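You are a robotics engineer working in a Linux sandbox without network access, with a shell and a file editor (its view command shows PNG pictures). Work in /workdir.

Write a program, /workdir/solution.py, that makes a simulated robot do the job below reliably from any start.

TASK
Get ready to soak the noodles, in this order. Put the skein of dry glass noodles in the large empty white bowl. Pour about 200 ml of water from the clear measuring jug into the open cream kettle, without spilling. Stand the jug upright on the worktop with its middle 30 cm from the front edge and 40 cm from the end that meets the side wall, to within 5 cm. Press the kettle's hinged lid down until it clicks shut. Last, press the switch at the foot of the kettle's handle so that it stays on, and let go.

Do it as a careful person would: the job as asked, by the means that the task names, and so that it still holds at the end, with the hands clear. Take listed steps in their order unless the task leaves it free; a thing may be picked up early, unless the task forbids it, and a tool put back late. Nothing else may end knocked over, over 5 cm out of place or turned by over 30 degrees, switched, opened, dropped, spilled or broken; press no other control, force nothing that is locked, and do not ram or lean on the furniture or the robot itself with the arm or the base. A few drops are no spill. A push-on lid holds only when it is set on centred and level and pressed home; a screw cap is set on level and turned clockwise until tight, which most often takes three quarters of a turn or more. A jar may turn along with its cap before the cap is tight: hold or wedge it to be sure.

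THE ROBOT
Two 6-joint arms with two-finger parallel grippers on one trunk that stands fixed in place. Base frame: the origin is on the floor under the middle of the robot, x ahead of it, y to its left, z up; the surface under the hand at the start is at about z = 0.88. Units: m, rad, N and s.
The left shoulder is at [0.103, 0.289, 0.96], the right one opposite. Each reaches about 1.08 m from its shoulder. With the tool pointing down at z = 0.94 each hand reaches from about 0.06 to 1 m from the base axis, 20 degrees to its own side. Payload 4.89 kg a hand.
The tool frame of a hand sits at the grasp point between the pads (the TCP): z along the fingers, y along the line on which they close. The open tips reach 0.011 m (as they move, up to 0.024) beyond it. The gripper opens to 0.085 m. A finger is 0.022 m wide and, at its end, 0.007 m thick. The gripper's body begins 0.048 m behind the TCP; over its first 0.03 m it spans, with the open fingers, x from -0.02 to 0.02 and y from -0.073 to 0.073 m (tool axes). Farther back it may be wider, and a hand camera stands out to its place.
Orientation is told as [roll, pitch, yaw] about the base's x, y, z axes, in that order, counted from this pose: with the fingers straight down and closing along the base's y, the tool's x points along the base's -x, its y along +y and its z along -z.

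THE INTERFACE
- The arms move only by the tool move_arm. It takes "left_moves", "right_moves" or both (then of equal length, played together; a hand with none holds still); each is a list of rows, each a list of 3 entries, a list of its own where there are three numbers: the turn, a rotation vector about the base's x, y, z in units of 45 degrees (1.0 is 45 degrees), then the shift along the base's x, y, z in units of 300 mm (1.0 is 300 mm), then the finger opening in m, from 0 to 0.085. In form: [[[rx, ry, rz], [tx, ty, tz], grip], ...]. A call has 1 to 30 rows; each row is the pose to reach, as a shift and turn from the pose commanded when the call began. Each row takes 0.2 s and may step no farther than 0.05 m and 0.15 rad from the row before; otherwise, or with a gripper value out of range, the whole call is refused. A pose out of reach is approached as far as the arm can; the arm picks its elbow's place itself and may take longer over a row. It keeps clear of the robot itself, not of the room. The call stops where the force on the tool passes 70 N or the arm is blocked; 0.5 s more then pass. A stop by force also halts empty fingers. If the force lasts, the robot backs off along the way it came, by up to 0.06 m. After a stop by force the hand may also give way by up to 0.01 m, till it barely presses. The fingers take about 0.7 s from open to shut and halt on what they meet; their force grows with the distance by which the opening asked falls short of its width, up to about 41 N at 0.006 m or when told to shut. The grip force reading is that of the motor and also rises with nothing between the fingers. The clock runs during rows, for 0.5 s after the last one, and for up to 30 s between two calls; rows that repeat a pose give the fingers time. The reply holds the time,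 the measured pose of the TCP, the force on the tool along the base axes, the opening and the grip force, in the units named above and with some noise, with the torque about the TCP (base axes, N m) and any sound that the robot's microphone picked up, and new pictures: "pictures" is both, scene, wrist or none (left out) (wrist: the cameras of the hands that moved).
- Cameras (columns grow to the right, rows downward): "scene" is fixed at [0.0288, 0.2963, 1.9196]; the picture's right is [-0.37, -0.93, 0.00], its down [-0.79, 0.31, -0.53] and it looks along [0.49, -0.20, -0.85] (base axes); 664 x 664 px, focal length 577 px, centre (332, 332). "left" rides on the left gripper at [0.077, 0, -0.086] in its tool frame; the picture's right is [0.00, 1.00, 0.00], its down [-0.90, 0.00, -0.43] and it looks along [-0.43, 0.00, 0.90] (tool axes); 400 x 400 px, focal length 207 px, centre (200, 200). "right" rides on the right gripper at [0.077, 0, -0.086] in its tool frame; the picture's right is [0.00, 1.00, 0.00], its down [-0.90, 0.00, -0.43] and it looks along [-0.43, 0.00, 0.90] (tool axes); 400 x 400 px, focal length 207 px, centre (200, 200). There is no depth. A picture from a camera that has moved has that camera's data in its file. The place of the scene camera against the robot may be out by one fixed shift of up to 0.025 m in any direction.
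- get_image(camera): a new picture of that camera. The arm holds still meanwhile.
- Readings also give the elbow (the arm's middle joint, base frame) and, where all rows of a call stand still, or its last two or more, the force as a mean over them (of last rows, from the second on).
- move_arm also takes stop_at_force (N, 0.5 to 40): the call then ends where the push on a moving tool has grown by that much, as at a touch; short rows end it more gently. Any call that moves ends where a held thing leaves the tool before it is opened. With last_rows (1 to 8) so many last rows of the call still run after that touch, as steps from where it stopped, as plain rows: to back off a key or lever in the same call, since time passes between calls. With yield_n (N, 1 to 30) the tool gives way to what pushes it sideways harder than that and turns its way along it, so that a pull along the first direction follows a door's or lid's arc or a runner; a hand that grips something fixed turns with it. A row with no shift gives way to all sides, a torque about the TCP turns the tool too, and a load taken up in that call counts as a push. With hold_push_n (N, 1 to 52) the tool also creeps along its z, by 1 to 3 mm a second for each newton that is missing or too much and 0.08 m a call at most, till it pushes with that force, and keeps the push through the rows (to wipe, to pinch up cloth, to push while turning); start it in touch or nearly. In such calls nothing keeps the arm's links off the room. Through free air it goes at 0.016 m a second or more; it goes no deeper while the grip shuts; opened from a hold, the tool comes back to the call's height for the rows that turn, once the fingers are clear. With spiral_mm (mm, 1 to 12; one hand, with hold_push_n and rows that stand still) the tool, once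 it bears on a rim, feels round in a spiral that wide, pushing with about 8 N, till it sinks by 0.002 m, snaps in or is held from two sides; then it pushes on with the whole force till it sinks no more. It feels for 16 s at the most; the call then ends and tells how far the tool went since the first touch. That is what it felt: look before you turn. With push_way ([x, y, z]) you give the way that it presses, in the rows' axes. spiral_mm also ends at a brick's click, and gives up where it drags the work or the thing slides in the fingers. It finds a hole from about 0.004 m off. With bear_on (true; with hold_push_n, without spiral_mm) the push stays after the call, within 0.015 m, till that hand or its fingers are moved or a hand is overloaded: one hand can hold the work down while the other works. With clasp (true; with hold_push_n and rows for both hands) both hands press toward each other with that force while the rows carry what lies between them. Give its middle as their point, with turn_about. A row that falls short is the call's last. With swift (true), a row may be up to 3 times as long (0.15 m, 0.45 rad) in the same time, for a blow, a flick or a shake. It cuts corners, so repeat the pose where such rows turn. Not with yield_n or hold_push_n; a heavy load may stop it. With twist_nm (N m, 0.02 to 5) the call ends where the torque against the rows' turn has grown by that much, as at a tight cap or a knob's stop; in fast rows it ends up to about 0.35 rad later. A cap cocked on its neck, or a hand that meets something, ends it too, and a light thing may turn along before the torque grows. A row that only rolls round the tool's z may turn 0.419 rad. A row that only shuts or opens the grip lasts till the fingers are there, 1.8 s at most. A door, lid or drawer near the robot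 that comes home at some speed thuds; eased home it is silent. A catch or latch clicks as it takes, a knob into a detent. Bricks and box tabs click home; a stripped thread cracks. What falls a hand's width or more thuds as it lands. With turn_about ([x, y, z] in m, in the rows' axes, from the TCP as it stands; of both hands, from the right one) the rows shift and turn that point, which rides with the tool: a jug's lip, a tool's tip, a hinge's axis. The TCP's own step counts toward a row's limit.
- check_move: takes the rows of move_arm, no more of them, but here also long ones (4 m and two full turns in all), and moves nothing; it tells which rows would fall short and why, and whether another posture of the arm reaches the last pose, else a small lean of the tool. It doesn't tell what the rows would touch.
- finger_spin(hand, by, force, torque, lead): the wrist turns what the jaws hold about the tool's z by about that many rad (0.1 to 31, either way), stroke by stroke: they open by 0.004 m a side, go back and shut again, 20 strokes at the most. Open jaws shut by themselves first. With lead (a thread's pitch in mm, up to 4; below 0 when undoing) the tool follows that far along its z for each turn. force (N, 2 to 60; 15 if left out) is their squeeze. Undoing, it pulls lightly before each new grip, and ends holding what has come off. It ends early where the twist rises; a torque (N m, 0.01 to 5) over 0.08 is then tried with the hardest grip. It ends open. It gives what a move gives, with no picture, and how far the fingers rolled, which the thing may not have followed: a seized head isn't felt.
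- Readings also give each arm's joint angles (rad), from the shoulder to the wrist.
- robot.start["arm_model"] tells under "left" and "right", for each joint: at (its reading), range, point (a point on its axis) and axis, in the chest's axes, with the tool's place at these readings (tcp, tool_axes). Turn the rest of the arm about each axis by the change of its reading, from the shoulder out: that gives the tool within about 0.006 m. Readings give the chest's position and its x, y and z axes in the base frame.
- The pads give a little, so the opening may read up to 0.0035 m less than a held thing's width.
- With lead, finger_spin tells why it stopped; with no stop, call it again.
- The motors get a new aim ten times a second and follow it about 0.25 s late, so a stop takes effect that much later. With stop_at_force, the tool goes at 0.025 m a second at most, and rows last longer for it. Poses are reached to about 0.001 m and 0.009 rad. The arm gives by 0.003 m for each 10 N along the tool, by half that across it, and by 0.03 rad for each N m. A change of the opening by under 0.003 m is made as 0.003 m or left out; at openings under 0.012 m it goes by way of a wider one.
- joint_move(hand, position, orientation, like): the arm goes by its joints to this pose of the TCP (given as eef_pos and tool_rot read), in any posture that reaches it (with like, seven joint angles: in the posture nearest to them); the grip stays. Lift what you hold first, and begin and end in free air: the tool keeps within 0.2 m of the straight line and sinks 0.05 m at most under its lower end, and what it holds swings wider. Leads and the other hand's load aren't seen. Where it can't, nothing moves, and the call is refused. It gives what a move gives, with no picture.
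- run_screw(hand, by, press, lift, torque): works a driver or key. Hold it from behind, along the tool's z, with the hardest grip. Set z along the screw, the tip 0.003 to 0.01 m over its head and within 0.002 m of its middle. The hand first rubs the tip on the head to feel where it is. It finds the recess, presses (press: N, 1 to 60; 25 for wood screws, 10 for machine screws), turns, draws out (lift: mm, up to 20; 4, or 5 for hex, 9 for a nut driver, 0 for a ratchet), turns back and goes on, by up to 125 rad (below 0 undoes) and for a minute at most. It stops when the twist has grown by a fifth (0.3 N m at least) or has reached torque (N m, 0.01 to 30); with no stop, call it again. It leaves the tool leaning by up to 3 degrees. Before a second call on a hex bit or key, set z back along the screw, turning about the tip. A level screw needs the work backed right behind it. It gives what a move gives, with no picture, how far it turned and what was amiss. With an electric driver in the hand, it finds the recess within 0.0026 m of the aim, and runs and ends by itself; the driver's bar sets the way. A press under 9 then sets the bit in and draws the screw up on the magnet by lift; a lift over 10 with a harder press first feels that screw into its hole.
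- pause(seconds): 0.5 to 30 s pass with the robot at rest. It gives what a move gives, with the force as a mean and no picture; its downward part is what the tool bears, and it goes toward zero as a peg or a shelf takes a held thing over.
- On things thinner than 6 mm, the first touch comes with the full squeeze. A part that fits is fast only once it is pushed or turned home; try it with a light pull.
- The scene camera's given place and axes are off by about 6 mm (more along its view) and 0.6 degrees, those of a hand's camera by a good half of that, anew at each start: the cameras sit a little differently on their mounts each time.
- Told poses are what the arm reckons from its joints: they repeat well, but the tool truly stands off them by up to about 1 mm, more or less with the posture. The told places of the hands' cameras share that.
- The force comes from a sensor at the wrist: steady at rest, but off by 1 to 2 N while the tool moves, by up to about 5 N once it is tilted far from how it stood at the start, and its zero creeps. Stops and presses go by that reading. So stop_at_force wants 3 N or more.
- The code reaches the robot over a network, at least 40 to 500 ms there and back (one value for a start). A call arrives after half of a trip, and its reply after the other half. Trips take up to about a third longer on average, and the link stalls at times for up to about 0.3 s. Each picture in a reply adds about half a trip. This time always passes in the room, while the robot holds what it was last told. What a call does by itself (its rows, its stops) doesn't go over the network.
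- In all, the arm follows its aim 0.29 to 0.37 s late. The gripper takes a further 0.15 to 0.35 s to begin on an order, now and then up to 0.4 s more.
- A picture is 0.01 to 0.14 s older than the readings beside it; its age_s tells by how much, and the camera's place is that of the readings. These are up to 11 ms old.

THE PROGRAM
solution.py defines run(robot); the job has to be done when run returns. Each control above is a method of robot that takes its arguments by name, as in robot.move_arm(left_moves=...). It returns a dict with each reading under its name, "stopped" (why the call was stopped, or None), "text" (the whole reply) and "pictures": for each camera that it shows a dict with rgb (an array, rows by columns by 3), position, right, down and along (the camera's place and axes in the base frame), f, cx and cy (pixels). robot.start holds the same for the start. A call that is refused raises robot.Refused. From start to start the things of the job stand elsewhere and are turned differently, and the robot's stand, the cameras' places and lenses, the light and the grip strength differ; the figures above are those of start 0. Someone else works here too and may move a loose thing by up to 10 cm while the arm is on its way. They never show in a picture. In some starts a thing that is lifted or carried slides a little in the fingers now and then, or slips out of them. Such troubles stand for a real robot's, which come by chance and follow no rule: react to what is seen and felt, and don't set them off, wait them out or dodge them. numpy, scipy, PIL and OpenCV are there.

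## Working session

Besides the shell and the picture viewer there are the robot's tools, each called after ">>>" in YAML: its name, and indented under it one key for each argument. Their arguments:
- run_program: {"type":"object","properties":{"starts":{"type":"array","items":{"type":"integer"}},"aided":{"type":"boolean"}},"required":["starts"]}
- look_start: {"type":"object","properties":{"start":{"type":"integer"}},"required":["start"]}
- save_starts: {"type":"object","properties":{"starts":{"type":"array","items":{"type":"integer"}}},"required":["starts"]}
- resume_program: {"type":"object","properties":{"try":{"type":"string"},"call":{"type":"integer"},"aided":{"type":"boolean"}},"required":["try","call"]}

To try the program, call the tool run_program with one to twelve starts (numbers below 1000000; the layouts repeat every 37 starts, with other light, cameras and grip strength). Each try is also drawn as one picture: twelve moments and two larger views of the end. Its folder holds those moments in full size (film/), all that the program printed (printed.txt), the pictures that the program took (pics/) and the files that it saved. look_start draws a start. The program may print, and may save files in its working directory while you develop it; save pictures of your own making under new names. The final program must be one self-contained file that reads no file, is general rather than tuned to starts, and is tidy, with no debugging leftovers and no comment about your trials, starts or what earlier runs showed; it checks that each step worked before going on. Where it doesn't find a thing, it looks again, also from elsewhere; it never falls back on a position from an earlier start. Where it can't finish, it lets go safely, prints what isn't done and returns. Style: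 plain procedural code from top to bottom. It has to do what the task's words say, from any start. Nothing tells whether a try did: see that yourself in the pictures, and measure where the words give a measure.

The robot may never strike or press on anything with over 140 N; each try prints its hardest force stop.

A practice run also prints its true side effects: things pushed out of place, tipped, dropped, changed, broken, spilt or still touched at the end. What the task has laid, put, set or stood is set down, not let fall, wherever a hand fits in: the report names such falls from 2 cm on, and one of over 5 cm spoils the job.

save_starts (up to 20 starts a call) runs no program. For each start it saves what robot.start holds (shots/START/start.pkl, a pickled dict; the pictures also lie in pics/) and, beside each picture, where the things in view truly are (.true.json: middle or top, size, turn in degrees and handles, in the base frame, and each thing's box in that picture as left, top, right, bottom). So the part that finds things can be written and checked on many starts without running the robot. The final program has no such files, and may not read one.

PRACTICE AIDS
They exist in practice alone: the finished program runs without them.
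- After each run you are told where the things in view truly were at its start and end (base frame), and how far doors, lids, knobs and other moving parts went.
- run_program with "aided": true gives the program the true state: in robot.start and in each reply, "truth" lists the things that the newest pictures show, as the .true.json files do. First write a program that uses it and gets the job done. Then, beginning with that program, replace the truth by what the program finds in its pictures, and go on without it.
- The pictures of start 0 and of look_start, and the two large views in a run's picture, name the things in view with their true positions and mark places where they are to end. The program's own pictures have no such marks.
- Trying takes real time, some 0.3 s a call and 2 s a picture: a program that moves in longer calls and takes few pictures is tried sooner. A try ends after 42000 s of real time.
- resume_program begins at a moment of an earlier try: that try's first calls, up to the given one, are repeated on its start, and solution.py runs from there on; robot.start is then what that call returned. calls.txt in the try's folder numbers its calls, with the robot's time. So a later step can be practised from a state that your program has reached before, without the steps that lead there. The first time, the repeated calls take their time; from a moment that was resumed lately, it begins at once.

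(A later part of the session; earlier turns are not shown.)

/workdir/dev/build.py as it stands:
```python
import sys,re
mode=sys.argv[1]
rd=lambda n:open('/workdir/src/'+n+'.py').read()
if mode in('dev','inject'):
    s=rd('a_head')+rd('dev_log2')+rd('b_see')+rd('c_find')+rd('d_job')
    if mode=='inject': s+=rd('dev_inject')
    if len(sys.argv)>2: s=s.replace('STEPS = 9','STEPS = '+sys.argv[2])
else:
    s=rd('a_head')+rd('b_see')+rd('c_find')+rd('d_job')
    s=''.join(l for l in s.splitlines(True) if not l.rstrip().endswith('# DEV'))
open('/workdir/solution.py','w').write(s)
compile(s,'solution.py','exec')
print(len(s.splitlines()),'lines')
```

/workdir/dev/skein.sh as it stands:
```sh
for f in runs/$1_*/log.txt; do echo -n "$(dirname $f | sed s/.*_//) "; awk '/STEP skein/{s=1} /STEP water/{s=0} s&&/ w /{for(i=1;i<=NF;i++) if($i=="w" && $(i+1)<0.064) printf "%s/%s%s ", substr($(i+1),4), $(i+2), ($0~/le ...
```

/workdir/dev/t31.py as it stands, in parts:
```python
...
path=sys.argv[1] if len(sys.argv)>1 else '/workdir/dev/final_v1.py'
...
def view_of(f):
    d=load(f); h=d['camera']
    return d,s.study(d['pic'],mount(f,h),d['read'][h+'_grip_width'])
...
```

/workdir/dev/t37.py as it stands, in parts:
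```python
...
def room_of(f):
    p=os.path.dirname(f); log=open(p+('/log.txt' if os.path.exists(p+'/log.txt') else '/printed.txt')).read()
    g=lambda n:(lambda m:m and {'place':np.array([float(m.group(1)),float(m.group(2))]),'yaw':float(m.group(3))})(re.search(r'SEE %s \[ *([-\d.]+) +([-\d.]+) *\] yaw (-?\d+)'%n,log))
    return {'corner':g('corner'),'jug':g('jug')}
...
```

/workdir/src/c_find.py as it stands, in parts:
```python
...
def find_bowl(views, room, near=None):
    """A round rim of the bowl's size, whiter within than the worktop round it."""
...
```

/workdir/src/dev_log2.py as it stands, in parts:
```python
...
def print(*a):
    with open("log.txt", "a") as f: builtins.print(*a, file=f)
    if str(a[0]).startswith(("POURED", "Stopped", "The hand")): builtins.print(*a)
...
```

>>> run_program:
  starts: [74043,6,43,80,74001,126,74051,74068,121,4]
  aided: true

```text
start 74043: the program ran to its end; ended at 62 s after 30 calls; force stops 0; side effects: none; picture: runs/047_start74043/film.png
truly, at the start (base frame, m): skein of dry glass noodles middle [0.313, 0.241, 0.895], turned 134.0 degrees; soaking bowl middle [0.329, -0.149, 0.922], turned 14.0 degrees; measuring jug middle [0.445, 0.259, 0.952], turned -91.0 degrees; kettle middle [0.925, 0.317, 0.994], turned -70.0 degrees; worktop left of the sink top [0.45, -0.1, 0.88], turned -90.0 degrees; kettle lid middle [0.933, 0.297, 1.152], turned to 82.0 degrees (shut 0.0, open 82.0); kettle switch middle [0.842, 0.262, 0.918], turned to 0.0 degrees (shut 0.0, open 14.0)
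truly, at the end (base frame, m): skein of dry glass noodles middle [0.329, -0.149, 0.926], turned 128.0 degrees; soaking bowl middle [0.329, -0.149, 0.922], turned 14.0 degrees; measuring jug middle [0.445, 0.259, 0.952], turned -91.0 degrees; kettle middle [0.925, 0.317, 0.994], turned -70.0 degrees; worktop left of the sink top [0.45, -0.1, 0.88], turned -90.0 degrees; kettle lid middle [0.933, 0.297, 1.152], turned to 82.0 degrees (shut 0.0, open 82.0); kettle switch middle [0.842, 0.262, 0.918], turned to 0.0 degrees (shut 0.0, open 14.0)
truly, parts that move: kettle lid turns from 0 (shut) to 82 (open) degrees: 82 at the start, 82 to 82 on the way, 82 at the end; kettle switch turns from 0 (shut) to 14 (open) degrees: 0 at the start, 0 to 0 on the way, 0 at the end; kitchen scale tare button slides from 0 (shut) to 2 (open) mm: -0 at the start, -0 to -0 on the way, -0 at the end; induction plate heat dial turns from 210 (shut) to 0 (open) degrees: 210 at the start, 210 to 210 on the way, 210 at the end

start 6: the program ran to its end; ended at 67 s after 30 calls; force stops 0; side effects: none; picture: runs/047_start6/film.png
truly, at the start (base frame, m): skein of dry glass noodles middle [0.313, 0.241, 0.895], turned 134.0 degrees; soaking bowl middle [0.328, -0.15, 0.922], turned 12.0 degrees; measuring jug middle [0.445, 0.259, 0.952], turned -91.0 degrees; kettle middle [0.925, 0.317, 0.994], turned -70.0 degrees; worktop left of the sink top [0.45, -0.1, 0.88], turned -90.0 degrees; kettle lid middle [0.933, 0.297, 1.152], turned to 82.0 degrees (shut 0.0, open 82.0); kettle switch middle [0.842, 0.262, 0.918], turned to 0.0 degrees (shut 0.0, open 14.0)
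truly, at the end (base frame, m): skein of dry glass noodles middle [0.328, -0.15, 0.926], turned 129.0 degrees; soaking bowl middle [0.328, -0.15, 0.922], turned 12.0 degrees; measuring jug middle [0.445, 0.259, 0.952], turned -91.0 degrees; kettle middle [0.925, 0.317, 0.994], turned -70.0 degrees; worktop left of the sink top [0.45, -0.1, 0.88], turned -90.0 degrees; kettle lid middle [0.933, 0.297, 1.152], turned to 82.0 degrees (shut 0.0, open 82.0); kettle switch middle [0.842, 0.262, 0.918], turned to 0.0 degrees (shut 0.0, open 14.0)
truly, parts that move: kettle lid turns from 0 (shut) to 82 (open) degrees: 82 at the start, 82 to 82 on the way, 82 at the end; kettle switch turns from 0 (shut) to 14 (open) degrees: 0 at the start, 0 to 0 on the way, 0 at the end; kitchen scale tare button slides from 0 (shut) to 2 (open) mm: -0 at the start, -0 to -0 on the way, -0 at the end; induction plate heat dial turns from 210 (shut) to 0 (open) degrees: 210 at the start, 210 to 210 on the way, 210 at the end

start 43: the program ran to its end; ended at 67 s after 30 calls; force stops 0; side effects: none; picture: runs/047_start43/film.png
truly, at the start (base frame, m): skein of dry glass noodles middle [0.313, 0.241, 0.895], turned 134.0 degrees; soaking bowl middle [0.329, -0.15, 0.922], turned 12.0 degrees; measuring jug middle [0.445, 0.259, 0.952], turned -91.0 degrees; kettle middle [0.925, 0.317, 0.994], turned -70.0 degrees; worktop left of the sink top [0.45, -0.1, 0.88], turned -90.0 degrees; kettle lid middle [0.933, 0.297, 1.152], turned to 82.0 degrees (shut 0.0, open 82.0); kettle switch middle [0.842, 0.262, 0.918], turned to 0.0 degrees (shut 0.0, open 14.0)
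truly, at the end (base frame, m): skein of dry glass noodles middle [0.326, -0.153, 0.925], turned 132.0 degrees; soaking bowl middle [0.328, -0.15, 0.922], turned 12.0 degrees; measuring jug middle [0.445, 0.259, 0.952], turned -91.0 degrees; kettle middle [0.925, 0.317, 0.994], turned -70.0 degrees; worktop left of the sink top [0.45, -0.1, 0.88], turned -90.0 degrees; kettle lid middle [0.933, 0.297, 1.152], turned to 82.0 degrees (shut 0.0, open 82.0); kettle switch middle [0.842, 0.262, 0.918], turned to 0.0 degrees (shut 0.0, open 14.0)
truly, parts that move: kettle lid turns from 0 (shut) to 82 (open) degrees: 82 at the start, 82 to 82 on the way, 82 at the end; kettle switch turns from 0 (shut) to 14 (open) degrees: 0 at the start, 0 to 0 on the way, 0 at the end; kitchen scale tare button slides from 0 (shut) to 2 (open) mm: -0 at the start, -0 to -0 on the way, -0 at the end; induction plate heat dial turns from 210 (shut) to 0 (open) degrees: 210 at the start, 210 to 210 on the way, 210 at the end

start 80: the program ran to its end; ended at 62 s after 30 calls; force stops 0; side effects: none; picture: runs/047_start80/film.png
truly, at the start (base frame, m): skein of dry glass noodles middle [0.313, 0.241, 0.895], turned 134.0 degrees; soaking bowl middle [0.329, -0.149, 0.922], turned 13.0 degrees; measuring jug middle [0.445, 0.259, 0.952], turned -91.0 degrees; kettle middle [0.925, 0.317, 0.994], turned -70.0 degrees; worktop left of the sink top [0.45, -0.1, 0.88], turned -90.0 degrees; kettle lid middle [0.933, 0.297, 1.152], turned to 82.0 degrees (shut 0.0, open 82.0); kettle switch middle [0.842, 0.262, 0.918], turned to 0.0 degrees (shut 0.0, open 14.0)
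truly, at the end (base frame, m): skein of dry glass noodles middle [0.33, -0.15, 0.925], turned 134.0 degrees; soaking bowl middle [0.329, -0.149, 0.922], turned 13.0 degrees; measuring jug middle [0.445, 0.259, 0.952], turned -91.0 degrees; kettle middle [0.925, 0.317, 0.994], turned -70.0 degrees; worktop left of the sink top [0.45, -0.1, 0.88], turned -90.0 degrees; kettle lid middle [0.933, 0.297, 1.152], turned to 82.0 degrees (shut 0.0, open 82.0); kettle switch middle [0.842, 0.262, 0.918], turned to 0.0 degrees (shut 0.0, open 14.0)
truly, parts that move: kettle lid turns from 0 (shut) to 82 (open) degrees: 82 at the start, 82 to 82 on the way, 82 at the end; kettle switch turns from 0 (shut) to 14 (open) degrees: 0 at the start, 0 to 0 on the way, 0 at the end; kitchen scale tare button slides from 0 (shut) to 2 (open) mm: -0 at the start, -0 to -0 on the way, -0 at the end; induction plate heat dial turns from 210 (shut) to 0 (open) degrees: 210 at the start, 210 to 210 on the way, 210 at the end

start 74001: the program ran to its end; ended at 65 s after 30 calls; force stops 0; side effects: none; picture: runs/047_start74001/film.png
truly, at the start (base frame, m): skein of dry glass noodles middle [0.592, 0.178, 0.895], turned -15.0 degrees; soaking bowl middle [0.445, -0.26, 0.922], turned 169.0 degrees; measuring jug middle [0.328, 0.042, 0.952], turned -136.0 degrees; kettle middle [0.925, 0.317, 0.994], turned -70.0 degrees; worktop left of the sink top [0.45, -0.1, 0.88], turned -90.0 degrees; kettle lid middle [0.933, 0.297, 1.152], turned to 82.0 degrees (shut 0.0, open 82.0); kettle switch middle [0.842, 0.262, 0.918], turned to 0.0 degrees (shut 0.0, open 14.0)
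truly, at the end (base frame, m): skein of dry glass noodles middle [0.446, -0.259, 0.926], turned -46.0 degrees; soaking bowl middle [0.445, -0.26, 0.922], turned 169.0 degrees; measuring jug middle [0.328, 0.042, 0.952], turned -136.0 degrees; kettle middle [0.925, 0.317, 0.994], turned -70.0 degrees; worktop left of the sink top [0.45, -0.1, 0.88], turned -90.0 degrees; kettle lid middle [0.933, 0.297, 1.152], turned to 82.0 degrees (shut 0.0, open 82.0)
truly, parts that move: kettle lid turns from 0 (shut) to 82 (open) degrees: 82 at the start, 82 to 82 on the way, 82 at the end; kettle switch turns from 0 (shut) to 14 (open) degrees: 0 at the start, 0 to 0 on the way, 0 at the end; induction plate heat dial turns from 210 (shut) to 0 (open) degrees: 210 at the start, 210 to 210 on the way, 210 at the end; kitchen scale tare button slides from 0 (shut) to 2 (open) mm: -0 at the start, -0 to -0 on the way, -0 at the end

start 126: the program ran to its end; ended at 98 s after 45 calls; force stops 0; side effects: none; picture: runs/047_start126/film.png
truly, at the start (base frame, m): skein of dry glass noodles middle [0.354, 0.248, 0.895], turned -100.0 degrees; soaking bowl middle [0.358, -0.366, 0.922], turned 74.0 degrees; measuring jug middle [0.354, 0.065, 0.952], turned -33.0 degrees; kettle middle [0.925, 0.317, 0.994], turned -70.0 degrees; worktop left of the sink top [0.45, -0.1, 0.88], turned -90.0 degrees; kettle lid middle [0.933, 0.297, 1.152], turned to 82.0 degrees (shut 0.0, open 82.0); kettle switch middle [0.842, 0.262, 0.918], turned to 0.0 degrees (shut 0.0, open 14.0)
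truly, at the end (base frame, m): skein of dry glass noodles middle [0.405, -0.29, 0.926], turned 6.0 degrees; soaking bowl middle [0.403, -0.289, 0.922], turned 72.0 degrees; measuring jug middle [0.354, 0.065, 0.952], turned -33.0 degrees; kettle middle [0.925, 0.317, 0.994], turned -70.0 degrees; worktop left of the sink top [0.45, -0.1, 0.88], turned -90.0 degrees; kettle switch middle [0.842, 0.262, 0.918], turned to 0.0 degrees (shut 0.0, open 14.0)
truly, parts that move: kettle lid turns from 0 (shut) to 82 (open) degrees: 82 at the start, 82 to 82 on the way, 82 at the end; kettle switch turns from 0 (shut) to 14 (open) degrees: 0 at the start, 0 to 0 on the way, 0 at the end; kitchen scale tare button slides from 0 (shut) to 2 (open) mm: -0 at the start, -0 to -0 on the way, -0 at the end; induction plate heat dial turns from 210 (shut) to 0 (open) degrees: 210 at the start, 210 to 210 on the way, 210 at the end

start 74051: the program ran to its end; ended at 71 s after 30 calls; force stops 0; side effects: none; picture: runs/047_start74051/film.png
truly, at the start (base frame, m): skein of dry glass noodles middle [0.521, 0.32, 0.895], turned -164.0 degrees; soaking bowl middle [0.469, -0.145, 0.922], turned -20.0 degrees; measuring jug middle [0.523, 0.156, 0.952], turned -69.0 degrees; kettle middle [1.025, 0.317, 0.994], turned -70.0 degrees; worktop left of the sink top [0.55, -0.1, 0.88], turned -90.0 degrees; kettle lid middle [1.033, 0.297, 1.152], turned to 82.0 degrees (shut 0.0, open 82.0); kettle switch middle [0.942, 0.262, 0.918], turned to 0.0 degrees (shut 0.0, open 14.0)
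truly, at the end (base frame, m): skein of dry glass noodles middle [0.469, -0.143, 0.926], turned 136.0 degrees; soaking bowl middle [0.469, -0.145, 0.922], turned -20.0 degrees; measuring jug middle [0.523, 0.156, 0.952], turned -69.0 degrees; kettle middle [1.025, 0.317, 0.994], turned -70.0 degrees; worktop left of the sink top [0.55, -0.1, 0.88], turned -90.0 degrees; kettle lid middle [1.033, 0.297, 1.152], turned to 82.0 degrees (shut 0.0, open 82.0); kettle switch middle [0.942, 0.262, 0.918], turned to 0.0 degrees (shut 0.0, open 14.0)
truly, parts that move: kettle lid turns from 0 (shut) to 82 (open) degrees: 82 at the start, 82 to 82 on the way, 82 at the end; kettle switch turns from 0 (shut) to 14 (open) degrees: 0 at the start, 0 to 0 on the way, 0 at the end; kitchen scale tare button slides from 0 (shut) to 2 (open) mm: -0 at the start, -0 to -0 on the way, -0 at the end; induction plate heat dial turns from 210 (shut) to 0 (open) degrees: 210 at the start, 210 to 210 on the way, 210 at the end; second second drawer slides from 0 (shut) to 475 (open) mm: 0 at the start, 0 to 0 on the way, 0 at the end

start 74068: the program ran to its end; ended at 64 s after 30 calls; force stops 0; side effects: none; picture: runs/047_start74068/film.png
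truly, at the start (base frame, m): skein of dry glass noodles middle [0.368, 0.227, 0.895], turned -21.0 degrees; soaking bowl middle [0.341, -0.041, 0.922], turned -66.0 degrees; measuring jug middle [0.5, 0.257, 0.952], turned 90.0 degrees; kettle middle [0.925, 0.367, 0.994], turned -70.0 degrees; worktop left of the sink top [0.45, -0.05, 0.88], turned -90.0 degrees; kettle lid middle [0.933, 0.347, 1.152], turned to 82.0 degrees (shut 0.0, open 82.0); kettle switch middle [0.842, 0.312, 0.918], turned to 0.0 degrees (shut 0.0, open 14.0)
truly, at the end (base frame, m): skein of dry glass noodles middle [0.34, -0.041, 0.926], turned -57.0 degrees; soaking bowl middle [0.34, -0.041, 0.922], turned -66.0 degrees; measuring jug middle [0.5, 0.257, 0.952], turned 90.0 degrees; kettle middle [0.925, 0.367, 0.994], turned -70.0 degrees; kettle lid middle [0.933, 0.347, 1.152], turned to 82.0 degrees (shut 0.0, open 82.0); kettle switch middle [0.842, 0.312, 0.918], turned to 0.0 degrees (shut 0.0, open 14.0)
truly, parts that move: kettle lid turns from 0 (shut) to 82 (open) degrees: 82 at the start, 82 to 82 on the way, 82 at the end; kettle switch turns from 0 (shut) to 14 (open) degrees: 0 at the start, 0 to 0 on the way, 0 at the end; induction plate heat dial turns from 210 (shut) to 0 (open) degrees: 210 at the start, 210 to 210 on the way, 210 at the end; kitchen scale tare button slides from 0 (shut) to 2 (open) mm: -0 at the start, -0 to -0 on the way, -0 at the end

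start 121: the program ran to its end; ended at 68 s after 30 calls; force stops 0; side effects: none; picture: runs/047_start121/film.png
truly, at the start (base frame, m): skein of dry glass noodles middle [0.42, 0.324, 0.895], turned -90.0 degrees; soaking bowl middle [0.53, -0.054, 0.922], turned -86.0 degrees; measuring jug middle [0.448, 0.167, 0.952], turned -24.0 degrees; kettle middle [0.975, 0.317, 0.994], turned -70.0 degrees; worktop left of the sink top [0.5, -0.1, 0.88], turned -90.0 degrees; kettle lid middle [0.983, 0.297, 1.152], turned to 82.0 degrees (shut 0.0, open 82.0); kettle switch middle [0.892, 0.262, 0.918], turned to 0.0 degrees (shut 0.0, open 14.0)
truly, at the end (base frame, m): skein of dry glass noodles middle [0.532, -0.051, 0.925], turned -28.0 degrees; soaking bowl middle [0.53, -0.054, 0.922], turned -86.0 degrees; measuring jug middle [0.448, 0.167, 0.952], turned -24.0 degrees; kettle middle [0.975, 0.317, 0.994], turned -70.0 degrees; worktop left of the sink top [0.5, -0.1, 0.88], turned -90.0 degrees
truly, parts that move: kettle lid turns from 0 (shut) to 82 (open) degrees: 82 at the start, 82 to 82 on the way, 82 at the end; kettle switch turns from 0 (shut) to 14 (open) degrees: 0 at the start, 0 to 0 on the way, 0 at the end; induction plate heat dial turns from 210 (shut) to 0 (open) degrees: 210 at the start, 210 to 210 on the way, 210 at the end; kitchen scale tare button slides from 0 (shut) to 2 (open) mm: -0 at the start, -0 to -0 on the way, -0 at the end; second top drawer slides from 0 (shut) to 475 (open) mm: 0 at the start, 0 to 0 on the way, 0 at the end; second second drawer slides from 0 (shut) to 475 (open) mm: 0 at the start, 0 to 0 on the way, 0 at the end

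start 4: the program ran to its end; ended at 68 s after 30 calls; force stops 0; side effects: none; picture: runs/047_start4/film.png
truly, at the start (base frame, m): skein of dry glass noodles middle [0.372, 0.121, 0.895], turned -82.0 degrees; soaking bowl middle [0.461, -0.296, 0.922], turned 63.0 degrees; measuring jug middle [0.519, 0.095, 0.952], turned 84.0 degrees; kettle middle [0.925, 0.317, 0.994], turned -70.0 degrees; worktop left of the sink top [0.45, -0.1, 0.88], turned -90.0 degrees; kettle lid middle [0.933, 0.297, 1.152], turned to 82.0 degrees (shut 0.0, open 82.0); kettle switch middle [0.842, 0.262, 0.918], turned to 0.0 degrees (shut 0.0, open 14.0)
truly, at the end (base frame, m): skein of dry glass noodles middle [0.462, -0.296, 0.926], turned 173.0 degrees; soaking bowl middle [0.461, -0.296, 0.922], turned 63.0 degrees; measuring jug middle [0.519, 0.095, 0.952], turned 84.0 degrees; kettle middle [0.925, 0.317, 0.994], turned -70.0 degrees; worktop left of the sink top [0.45, -0.1, 0.88], turned -90.0 degrees; kettle lid middle [0.933, 0.297, 1.152], turned to 82.0 degrees (shut 0.0, open 82.0); kettle switch middle [0.842, 0.262, 0.918], turned to 0.0 degrees (shut 0.0, open 14.0)
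truly, parts that move: kettle lid turns from 0 (shut) to 82 (open) degrees: 82 at the start, 82 to 82 on the way, 82 at the end; kettle switch turns from 0 (shut) to 14 (open) degrees: 0 at the start, 0 to 0 on the way, 0 at the end; induction plate heat dial turns from 210 (shut) to 0 (open) degrees: 210 at the start, 210 to 210 on the way, 210 at the end; kitchen scale tare button slides from 0 (shut) to 2 (open) mm: -0 at the start, -0 to -0 on the way, -0 at the end
```

```bash
cd /workdir && bash dev/skein.sh 047; awk '/STEP skein/{s=1} s' runs/047_start126/log.txt | sed 's/ T \[[^]]*\]//; s/stopped in row/stop/' | cut -c1-215
```

```text
start121 605/0.0 605/0.1 545/3.4 545/3.4 545/4.0 545/3.1 545/3.2 545/3.3 545/2.6 545/2.5 545/2.4 545/2.9 
start126 602/0.1 602/0.2 541/2.0! 541/1.8 541/1.9 595/0.1 595/0.0 538/4.9! 531/3.0 531/2.4 531/2.7 531/1.9 531/2.4 531/2.3 531/2.9 531/3.1 531/2.6 531/2.6 531/2.5 531/1.6 
start4 601/0.0 601/0.1 543/3.6 543/3.0 543/3.5 543/3.6 543/3.1 543/3.1 543/2.8 543/3.7 543/3.1 543/3.5 
start43 605/0.1 605/0.1 549/3.1 549/2.8 549/2.7 549/2.8 549/2.7 549/2.9 549/3.2 549/3.2 549/3.0 549/2.7 
start6 603/0.0 603/0.0 544/3.6 544/2.8 544/2.5 544/3.0 544/3.1 544/3.6 544/3.4 544/3.1 544/2.8 544/3.6 
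start74001 605/0.0 605/0.1 541/5.4 541/6.1 541/5.7 541/5.2 541/5.5 541/5.7 541/5.6 541/5.3 541/5.6 536/16.6 
start74043 604/0.0 604/0.1 541/4.4 541/5.2 541/5.3 541/4.7 541/4.2 541/5.0 541/4.3 541/4.5 541/4.6 541/4.9 
start74051 605/0.1 605/0.1 547/4.0 547/4.8 547/3.7 547/3.6 547/3.7 547/3.5 547/3.3 547/3.6 547/3.4 547/3.8 
start74068 605/0.1 605/0.0 549/2.4 549/2.8 549/2.7 549/2.3 549/3.0 549/2.8 549/2.0 549/2.3 549/2.3 542/1.3 
start80 603/0.1 603/0.0 543/4.8 543/4.6 543/4.7 543/5.1 543/4.7 543/4.6 543/5.0 543/4.3 543/4.5 543/4.3 
STEP skein into the bowl
  t=20.4 l [0.5005, 0.3407, 1.5395] [-0.005, -1.044, 0.003] F [1.4, -1.4, -2.8] w 0.0851 0.0 
plan_pick right 0.039 [ 0.  0. -1.]
  t=28.1 r [0.3746, 0.13, 1.1324] [0.004, -0.003, -1.494] F [-0.5, -0.1, -0.3] w 0.0851 0.1 
  t=29.9 r [0.3522, 0.2464, 1.0938] [0.0, 0.0, -1.751] F [-0.3, 0.0, -0.4] w 0.0851 0.0 
 pic v06_close_skein190 {'skein o': ([0.354, 0.248, 0.895], -100.0, 0), 'soaking': ([0.358, -0.366, 0.922], 74.0, 0), 'measuri': ([0.354, 0.065, 0.952], -33.0, 0)}
SEE skein [0.352 0.247] yaw 79 err [-2. -1.] -1  merit [1.9, 1.83, 1.43, 1.4]
  t=35.2 r [0.3528, 0.2472, 0.9991] [-0.001, 0.002, -1.758] F [-0.6, 0.5, 0.3] w 0.0851 0.0 
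 pic v07_close_skein095 {'skein o': ([0.354, 0.248, 0.895], -100.0, 0), 'soaking': ([0.358, -0.366, 0.922], 74.0, 0), 'measuri': ([0.354, 0.065, 0.952], -33.0, 0)}
SEE skein [0.353 0.248] yaw 81 err [-1.  0.] 1  merit [1.95, 1.95, 1.95, 0.96]
  t=38.5 r [0.3534, 0.2489, 0.9544] [-0.002, 0.0, -1.74] F [-0.2, -0.3, 0.0] w 0.0762 0.1 
  t=41.3 r [0.3528, 0.2476, 0.9038] [-0.002, 0.0, -1.732] F [-0.2, 0.4, 0.0] w 0.0765 0.0 
  t=43.1 r [0.3528, 0.2476, 0.9039] [-0.004, 0.0, -1.732] F [-0.1, 0.1, 0.0] w 0.0602 0.1 
  t=44.1 r [0.3533, 0.2485, 0.9037] [0.007, -0.003, -1.732] F [-0.3, 0.1, 0.1] w 0.0602 0.2 
  t=46.2 r [0.3532, 0.2483, 0.9038] [0.007, 0.005, -1.74] F [-0.5, 0.1, -0.1] w 0.0541 2.0 !! ['stop 3 (right hand): the held thing left the tool; the commanded pose is now the measured one']
  t=47.9 r [0.3532, 0.2484, 0.9038] [0.007, 0.005, -1.74] F [-0.5, 0.3, -0.4] w 0.0541 1.8 
  t=49.1 r [0.3532, 0.2484, 0.9038] [0.007, 0.005, -1.74] F [-0.5, 0.2, -0.2] w 0.0541 1.9 
  t=50.7 r [0.3532, 0.2484, 0.9038] [0.007, 0.005, -1.74] F [-0.2, 0.3, 0.4] w 0.0595 0.1 
  t=52.5 r [0.3525, 0.2497, 0.9038] [0.0, 0.0, -1.733] F [-0.1, 0.0, 0.2] w 0.0595 0.0 
  t=54.7 r [0.3524, 0.2497, 0.9031] [-0.002, 0.0, -1.733] F [-0.7, -0.9, 4.0] w 0.0538 4.9 !! ['stop 3 (right hand): the held thing left the tool; the commanded pose is now the measured one']
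  t=56.4 r [0.3524, 0.2497, 0.9032] [-0.002, 0.0, -1.733] F [-0.3, 0.1, -0.4] w 0.0531 3.0 
  t=57.5 r [0.3524, 0.2497, 0.9032] [0.0, 0.0, -1.733] F [-0.3, -0.1, -0.1] w 0.0531 2.4 
  t=58.9 r [0.353, 0.2482, 0.9156] [-0.002, 0.0, -1.733] F [-0.2, 0.5, -1.0] w 0.0531 2.7 
  t=60.6 r [0.353, 0.2483, 0.9156] [-0.002, 0.0, -1.733] F [-0.1, 0.5, -1.3] w 0.0531 1.9 
  t=61.8 r [0.353, 0.2483, 0.9156] [-0.002, 0.0, -1.733] F [-0.2, 0.4, -1.2] w 0.0531 2.4 
  t=64.3 r [0.3525, 0.2479, 1.0944] [-0.002, 0.0, -1.733] F [-0.5, 0.0, -0.9] w 0.0531 2.3 
plan_drop right 0.012
  t=70.2 r [0.3584, -0.3661, 1.0851] [0.005, -0.004, -0.171] F [-0.4, 0.5, -0.5] w 0.0531 2.9 
 pic v08_close_bowl160 {'skein o': ([0.36, -0.366, 1.077], -10.0, 0), 'soaking': ([0.358, -0.366, 0.922], 74.0, 0), 'measuri': ([0.354, 0.065, 0.952], -33.0, 0)}
SEE bowl [ 0.358 -0.366] yaw 0 err [-0. -0.] 0  merit [1.72, 0.51, 0.21]
  t=74.5 r [0.3578, -0.3661, 1.0083] [0.001, -0.002, -0.162] F [-0.4, 0.3, -0.4] w 0.0531 3.1 
 pic v09_close_bowl083 {'skein o': ([0.359, -0.366, 1.0], -10.0, 0), 'soaking': ([0.403, -0.289, 0.922], 72.0, 0), 'measuri': ([0.354, 0.065, 0.952], -33.0, 0)}
SEE bowl [ 0.403 -0.289] yaw 0 err [-0. -0.] 0  merit [1.07, 0.44, 0.26]
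  t=76.2 r [0.358, -0.3663, 1.0847] [-0.007, 0.0, -0.162] F [-0.6, 0.4, -1.1] w 0.0531 2.6 
plan_drop right 0.012
  t=78.6 r [0.4025, -0.2899, 1.0859] [0.003, 0.0, 0.099] F [-0.5, 0.1, -0.6] w 0.0531 2.6 
 pic v10_close_bowl160 {'skein o': ([0.403, -0.29, 1.078], 5.0, 0), 'soaking': ([0.403, -0.289, 0.922], 72.0, 0), 'measuri': ([0.354, 0.065, 0.952], -33.0, 0)}
SEE bowl [ 0.404 -0.29 ] yaw 0 err [ 1. -1.] 0  merit [0.66, 0.24, 0.21]
  t=82.9 r [0.4039, -0.2908, 1.0077] [0.002, 0.002, 0.099] F [0.0, 0.2, -0.9] w 0.0531 2.5 
 pic v11_close_bowl083 {'skein o': ([0.405, -0.291, 1.0], 5.0, 0), 'soaking': ([0.403, -0.289, 0.922], 72.0, 0), 'measuri': ([0.354, 0.065, 0.952], -33.0, 0)}
SEE bowl [ 0.403 -0.289] yaw 0 err [ 0. -0.] 0  merit [0.64, 0.31, 0.23]
  t=87.6 r [0.4038, -0.2895, 0.9254] [0.003, 0.002, 0.099] F [-0.4, 0.4, -0.9] w 0.0531 1.6 !! ["stop 3 (right hand): the force on the tool changed by as much as was asked; the commanded pose now lies on the row's l
  t=89.4 r [0.404, -0.2897, 0.9266] [0.002, 0.002, 0.099] F [-0.9, 0.4, -0.4] w 0.0688 0.1 
  t=92.0 r [0.4034, -0.2898, 1.0793] [0.002, 0.002, 0.099] F [-0.3, 0.0, -0.1] w 0.0688 0.1 
 pic v12_skein_is_in_bowl {'skein o': ([0.405, -0.29, 0.926], 6.0, 3), 'soaking': ([0.403, -0.289, 0.922], 72.0, 0), 'measuri': ([0.354, 0.065, 0.952], -33.0, 0)}
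in bowl True (np.float64(0.8484848484848485), np.float32(2.320808))
  t=93.9 r [0.4039, -0.289, 1.1801] [0.002, 0.0, 0.099] F [-0.4, 0.2, -0.5] w 0.0688 0.1 
  t=96.6 r [0.4994, -0.56, 1.3602] [0.0, 0.0, -0.002] F [-0.5, 0.6, -0.1] w 0.0688 0.0 
  t=97.6 l [0.5, 0.3405, 1.5397] [-0.005, -1.044, 0.004] F [1.1, -1.7, -3.0] w 0.0851 0.1 
```

```bash
cd /workdir && python - <<'EOF'
import cv2,numpy as np,glob
f=sorted(glob.glob('runs/047_start126/v*bowl*.png'))
cv2.imwrite('/tmp/a.png',np.hstack([cv2.imread(x) for x in f])); print(f)
EOF
grep -h "SEE bowl" runs/0[1-4]*/log.txt | sed 's/.*merit//' | sort | head -12
```

```text
['runs/047_start126/v08_close_bowl160.png', 'runs/047_start126/v09_close_bowl083.png', 'runs/047_start126/v10_close_bowl160.png', 'runs/047_start126/v11_close_bowl083.png', 'runs/047_start126/v12_skein_is_in_bowl.png']
 [0.34, 0.32, 0.29]
 [0.37, 0.33, 0.32]
 [0.38, 0.37, 0.31]
 [0.43, 0.39, 0.35]
 [0.45, 0.38, 0.3]
 [0.48, 0.38, 0.35]
 [0.49, 0.37, 0.25]
 [0.51, 0.33, 0.26]
 [0.56, 0.39, 0.24]
 [0.57, 0.34, 0.19]
 [0.64, 0.31, 0.23]
 [0.65, 0.21, 0.2]
```

View /tmp/a.png

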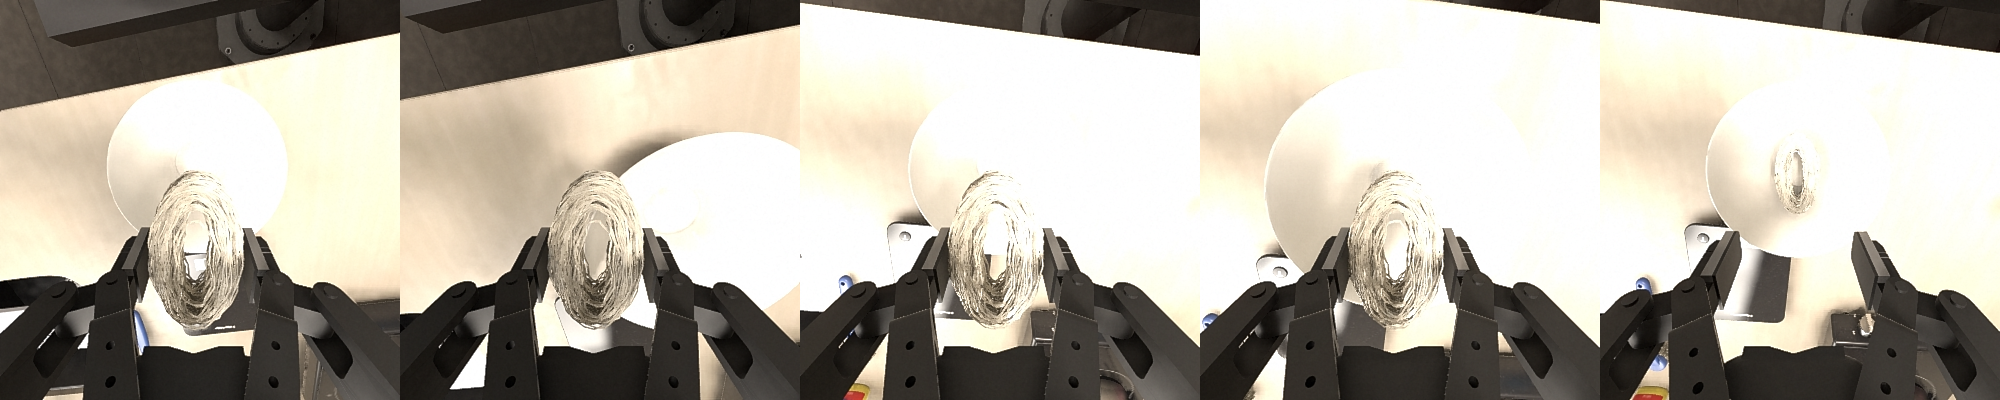

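```bash
cd /workdir && cat > dev/t40.py <<'EOF'
import sys,re; sys.path.insert(0,'/workdir/dev')
from t37 import *
F=sorted(glob.glob('/workdir/runs/*/v*close_bowl*.pkl')+glob.glob('/workdir/runs/*/v*skein_is_in*.pkl'))
def four(f):
    d,v=view_of(f); t=d['truth'].get('soaking bowl'); room=room_of(f)
    if not t or not room['corner'] or abs(t.get('tilt') or 0)>3: return None
    c=np.array(t['centre'][:2]); got=[]; s.best_of=lambda fits,least:got.append(fits)
    s.find_bowl([v],room,c+[0.002,-0.001]); ws=s.worktop_spots
    s.worktop_spots=lambda *a:(lambda sp:sp[np.linalg.norm(sp[:,:2]-c,axis=1)>0.03])(ws(*a))
    s.find_bowl([v],room,c); s.worktop_spots=ws
    T=[x for x in got[0] if np.linalg.norm(x[0][:2]-c)<0.01]; G=[x for x in got[0]+got[1] if np.linalg.norm(x[0][:2]-c)>0.01]
    T=max(T,key=lambda x:x[1],default=(np.r_[c+1,0],0)); G=max(G,key=lambda x:x[1])
    return f,T[1],G[1],1000*np.linalg.norm(T[0][:2]-c),(d['pic']['rgb'][:220].min(2)>=250).mean()
if __name__=='__main__':
    R=[r for r in Pool(2).map(four,F) if r]
    print('true false err burnt',len(R),'max err',max(r[3] for r in R))
    for r in sorted(R,key=lambda r:r[1])[:14]: print('T',r[0][14:],np.round(r[1:],2))
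    for r in sorted(R,key=lambda r:-r[2])[:6]: print('F',r[0][14:],np.round(r[1:],2))
    cv2.imwrite('/tmp/a.png',np.vstack([np.hstack([cv2.imread(r[0][:-4]+'.png') for r in sorted(R,key=lambda r:r[1])[i:i+5]]) for i in(0,5)]))
EOF
python dev/build.py final && time python dev/t40.py
```

```text
1185 lines
true false err burnt 191 max err 2.9887288267757715
T 047_start126/v11_close_bowl083.pkl [0.64 0.31 0.36 0.52]
T 017_start126/v17_close_bowl090.pkl [0.65 0.3  2.65 0.48]
T 047_start126/v10_close_bowl160.pkl [0.66 0.34 1.74 0.57]
T 016_start126/v09_close_bowl090.pkl [0.77 0.3  0.23 0.48]
T 036_start126/v08_close_bowl160.pkl [0.81 0.47 1.28 0.44]
T 017_start126/v16_close_bowl160.pkl [0.96 0.53 0.88 0.42]
T 047_start74051/v06_close_bowl160.pkl [1.06 0.46 1.79 0.08]
T 047_start126/v09_close_bowl083.pkl [1.08 0.36 0.4  0.14]
T 014_start29/v07_close_bowl090.pkl [1.1  0.39 0.1  0.01]
T 017_start138/v10_close_bowl160.pkl [1.11 0.43 1.43 0.  ]
T 047_start80/v07_close_bowl083.pkl [1.16 0.35 1.44 0.02]
T 016_start126/v08_close_bowl160.pkl [1.22 0.42 0.41 0.31]
T 047_start126/v12_skein_is_in_bowl.pkl [1.26 0.41 0.72 0.42]
T 017_start134/v15_close_bowl160.pkl [1.26 0.5  1.93 0.  ]
F 012_start35/v07_close_bowl160.pkl [2.07 0.54 0.38 0.  ]
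F 014_start35/v08_close_bowl090.pkl [1.81 0.53 0.15 0.  ]
F 036_start83/v06_close_bowl160.pkl [2.06 0.53 0.76 0.12]
F 017_start126/v16_close_bowl160.pkl [0.96 0.53 0.88 0.42]
F 036_start138/v08_skein_is_in_bowl.pkl [2.1  0.52 1.24 0.  ]
F 017_start134/v17_close_bowl090.pkl [1.56 0.52 0.42 0.  ]
real	0m11.608s
user	0m19.764s
sys	0m1.344s
```

View /tmp/a.png

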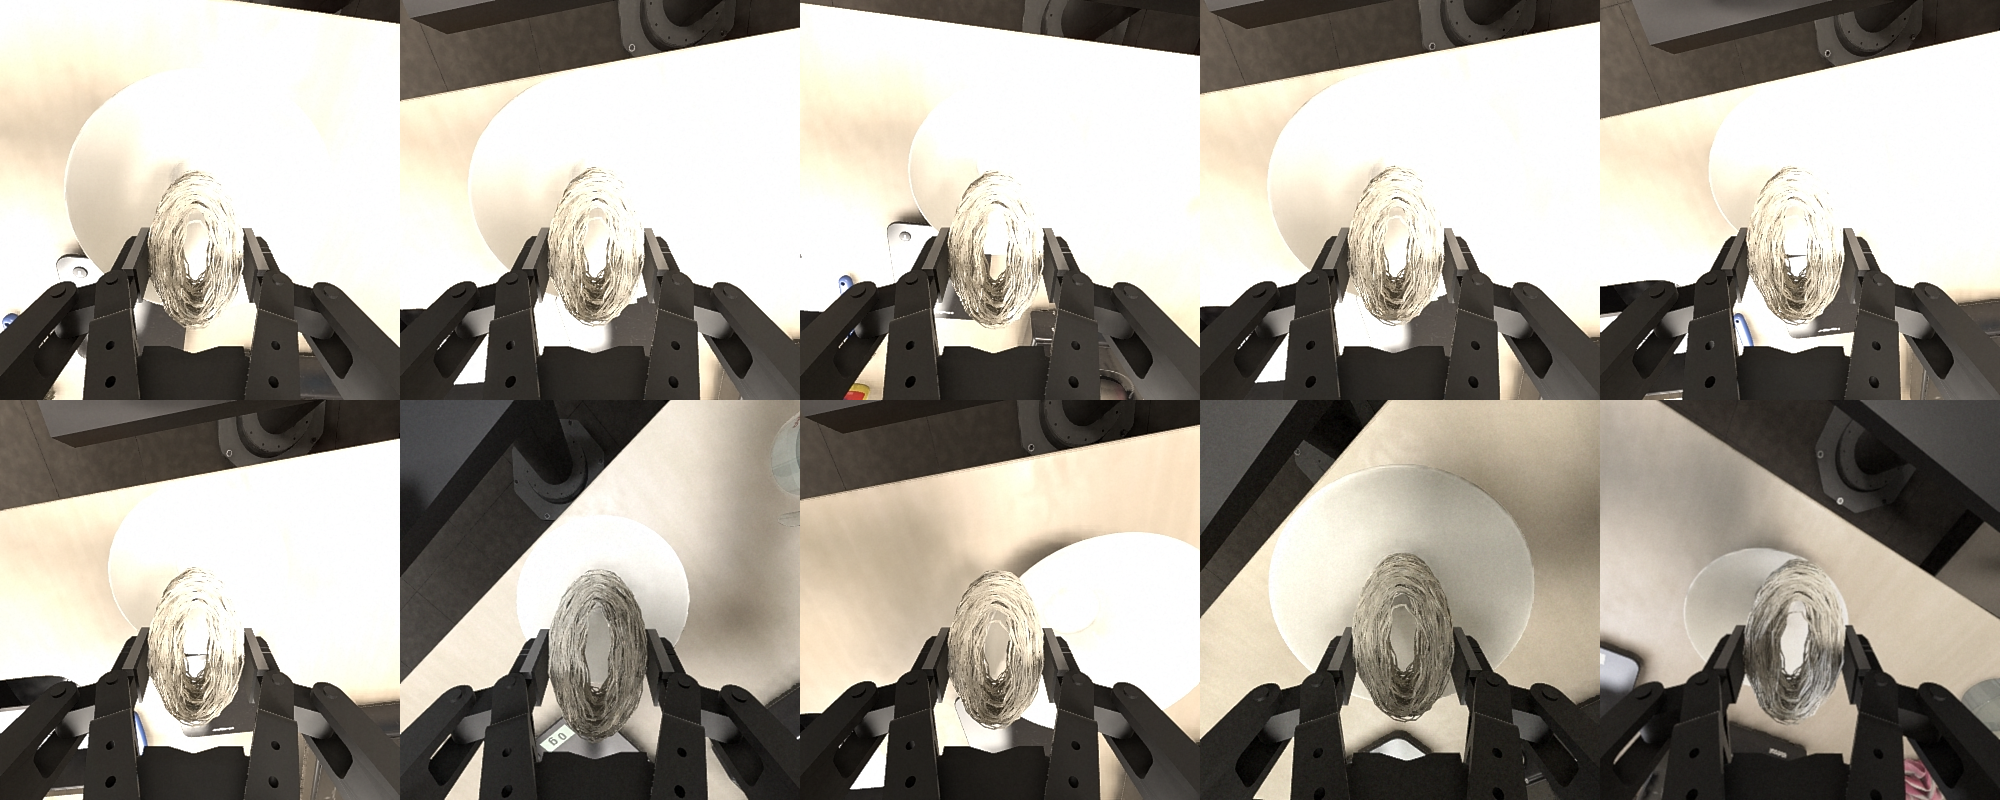

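```bash
cd /workdir && python dev/build.py final && cp solution.py dev/final_v3.py && md5sum solution.py && awk 'length>120{print FNR": "length}' solution.py; grep -n "DEV\|FITS\|YAWS\|open(" solution.py; python - <<'EOF'
import ast,re
s=open('/workdir/solution.py').read(); t=ast.parse(s)
names=[n.name for n in t.body if isinstance(n,(ast.FunctionDef,ast.ClassDef))]+[x.id for n in t.body if isinstance(n,ast.Assign) for tg in n.targets for x in ast.walk(tg) if isinstance(x,ast.Name)]
print('unused:',[n for n in names if len(re.findall(r'\b'+n+r'\b',s))<2]); print('triple blank lines:',s.count('\n\n\n\n'))
EOF
```

```text
1185 lines
9525ea4b0f2c1fcc5cbccc89d8f56e99  solution.py
unused: []
triple blank lines: 0
```

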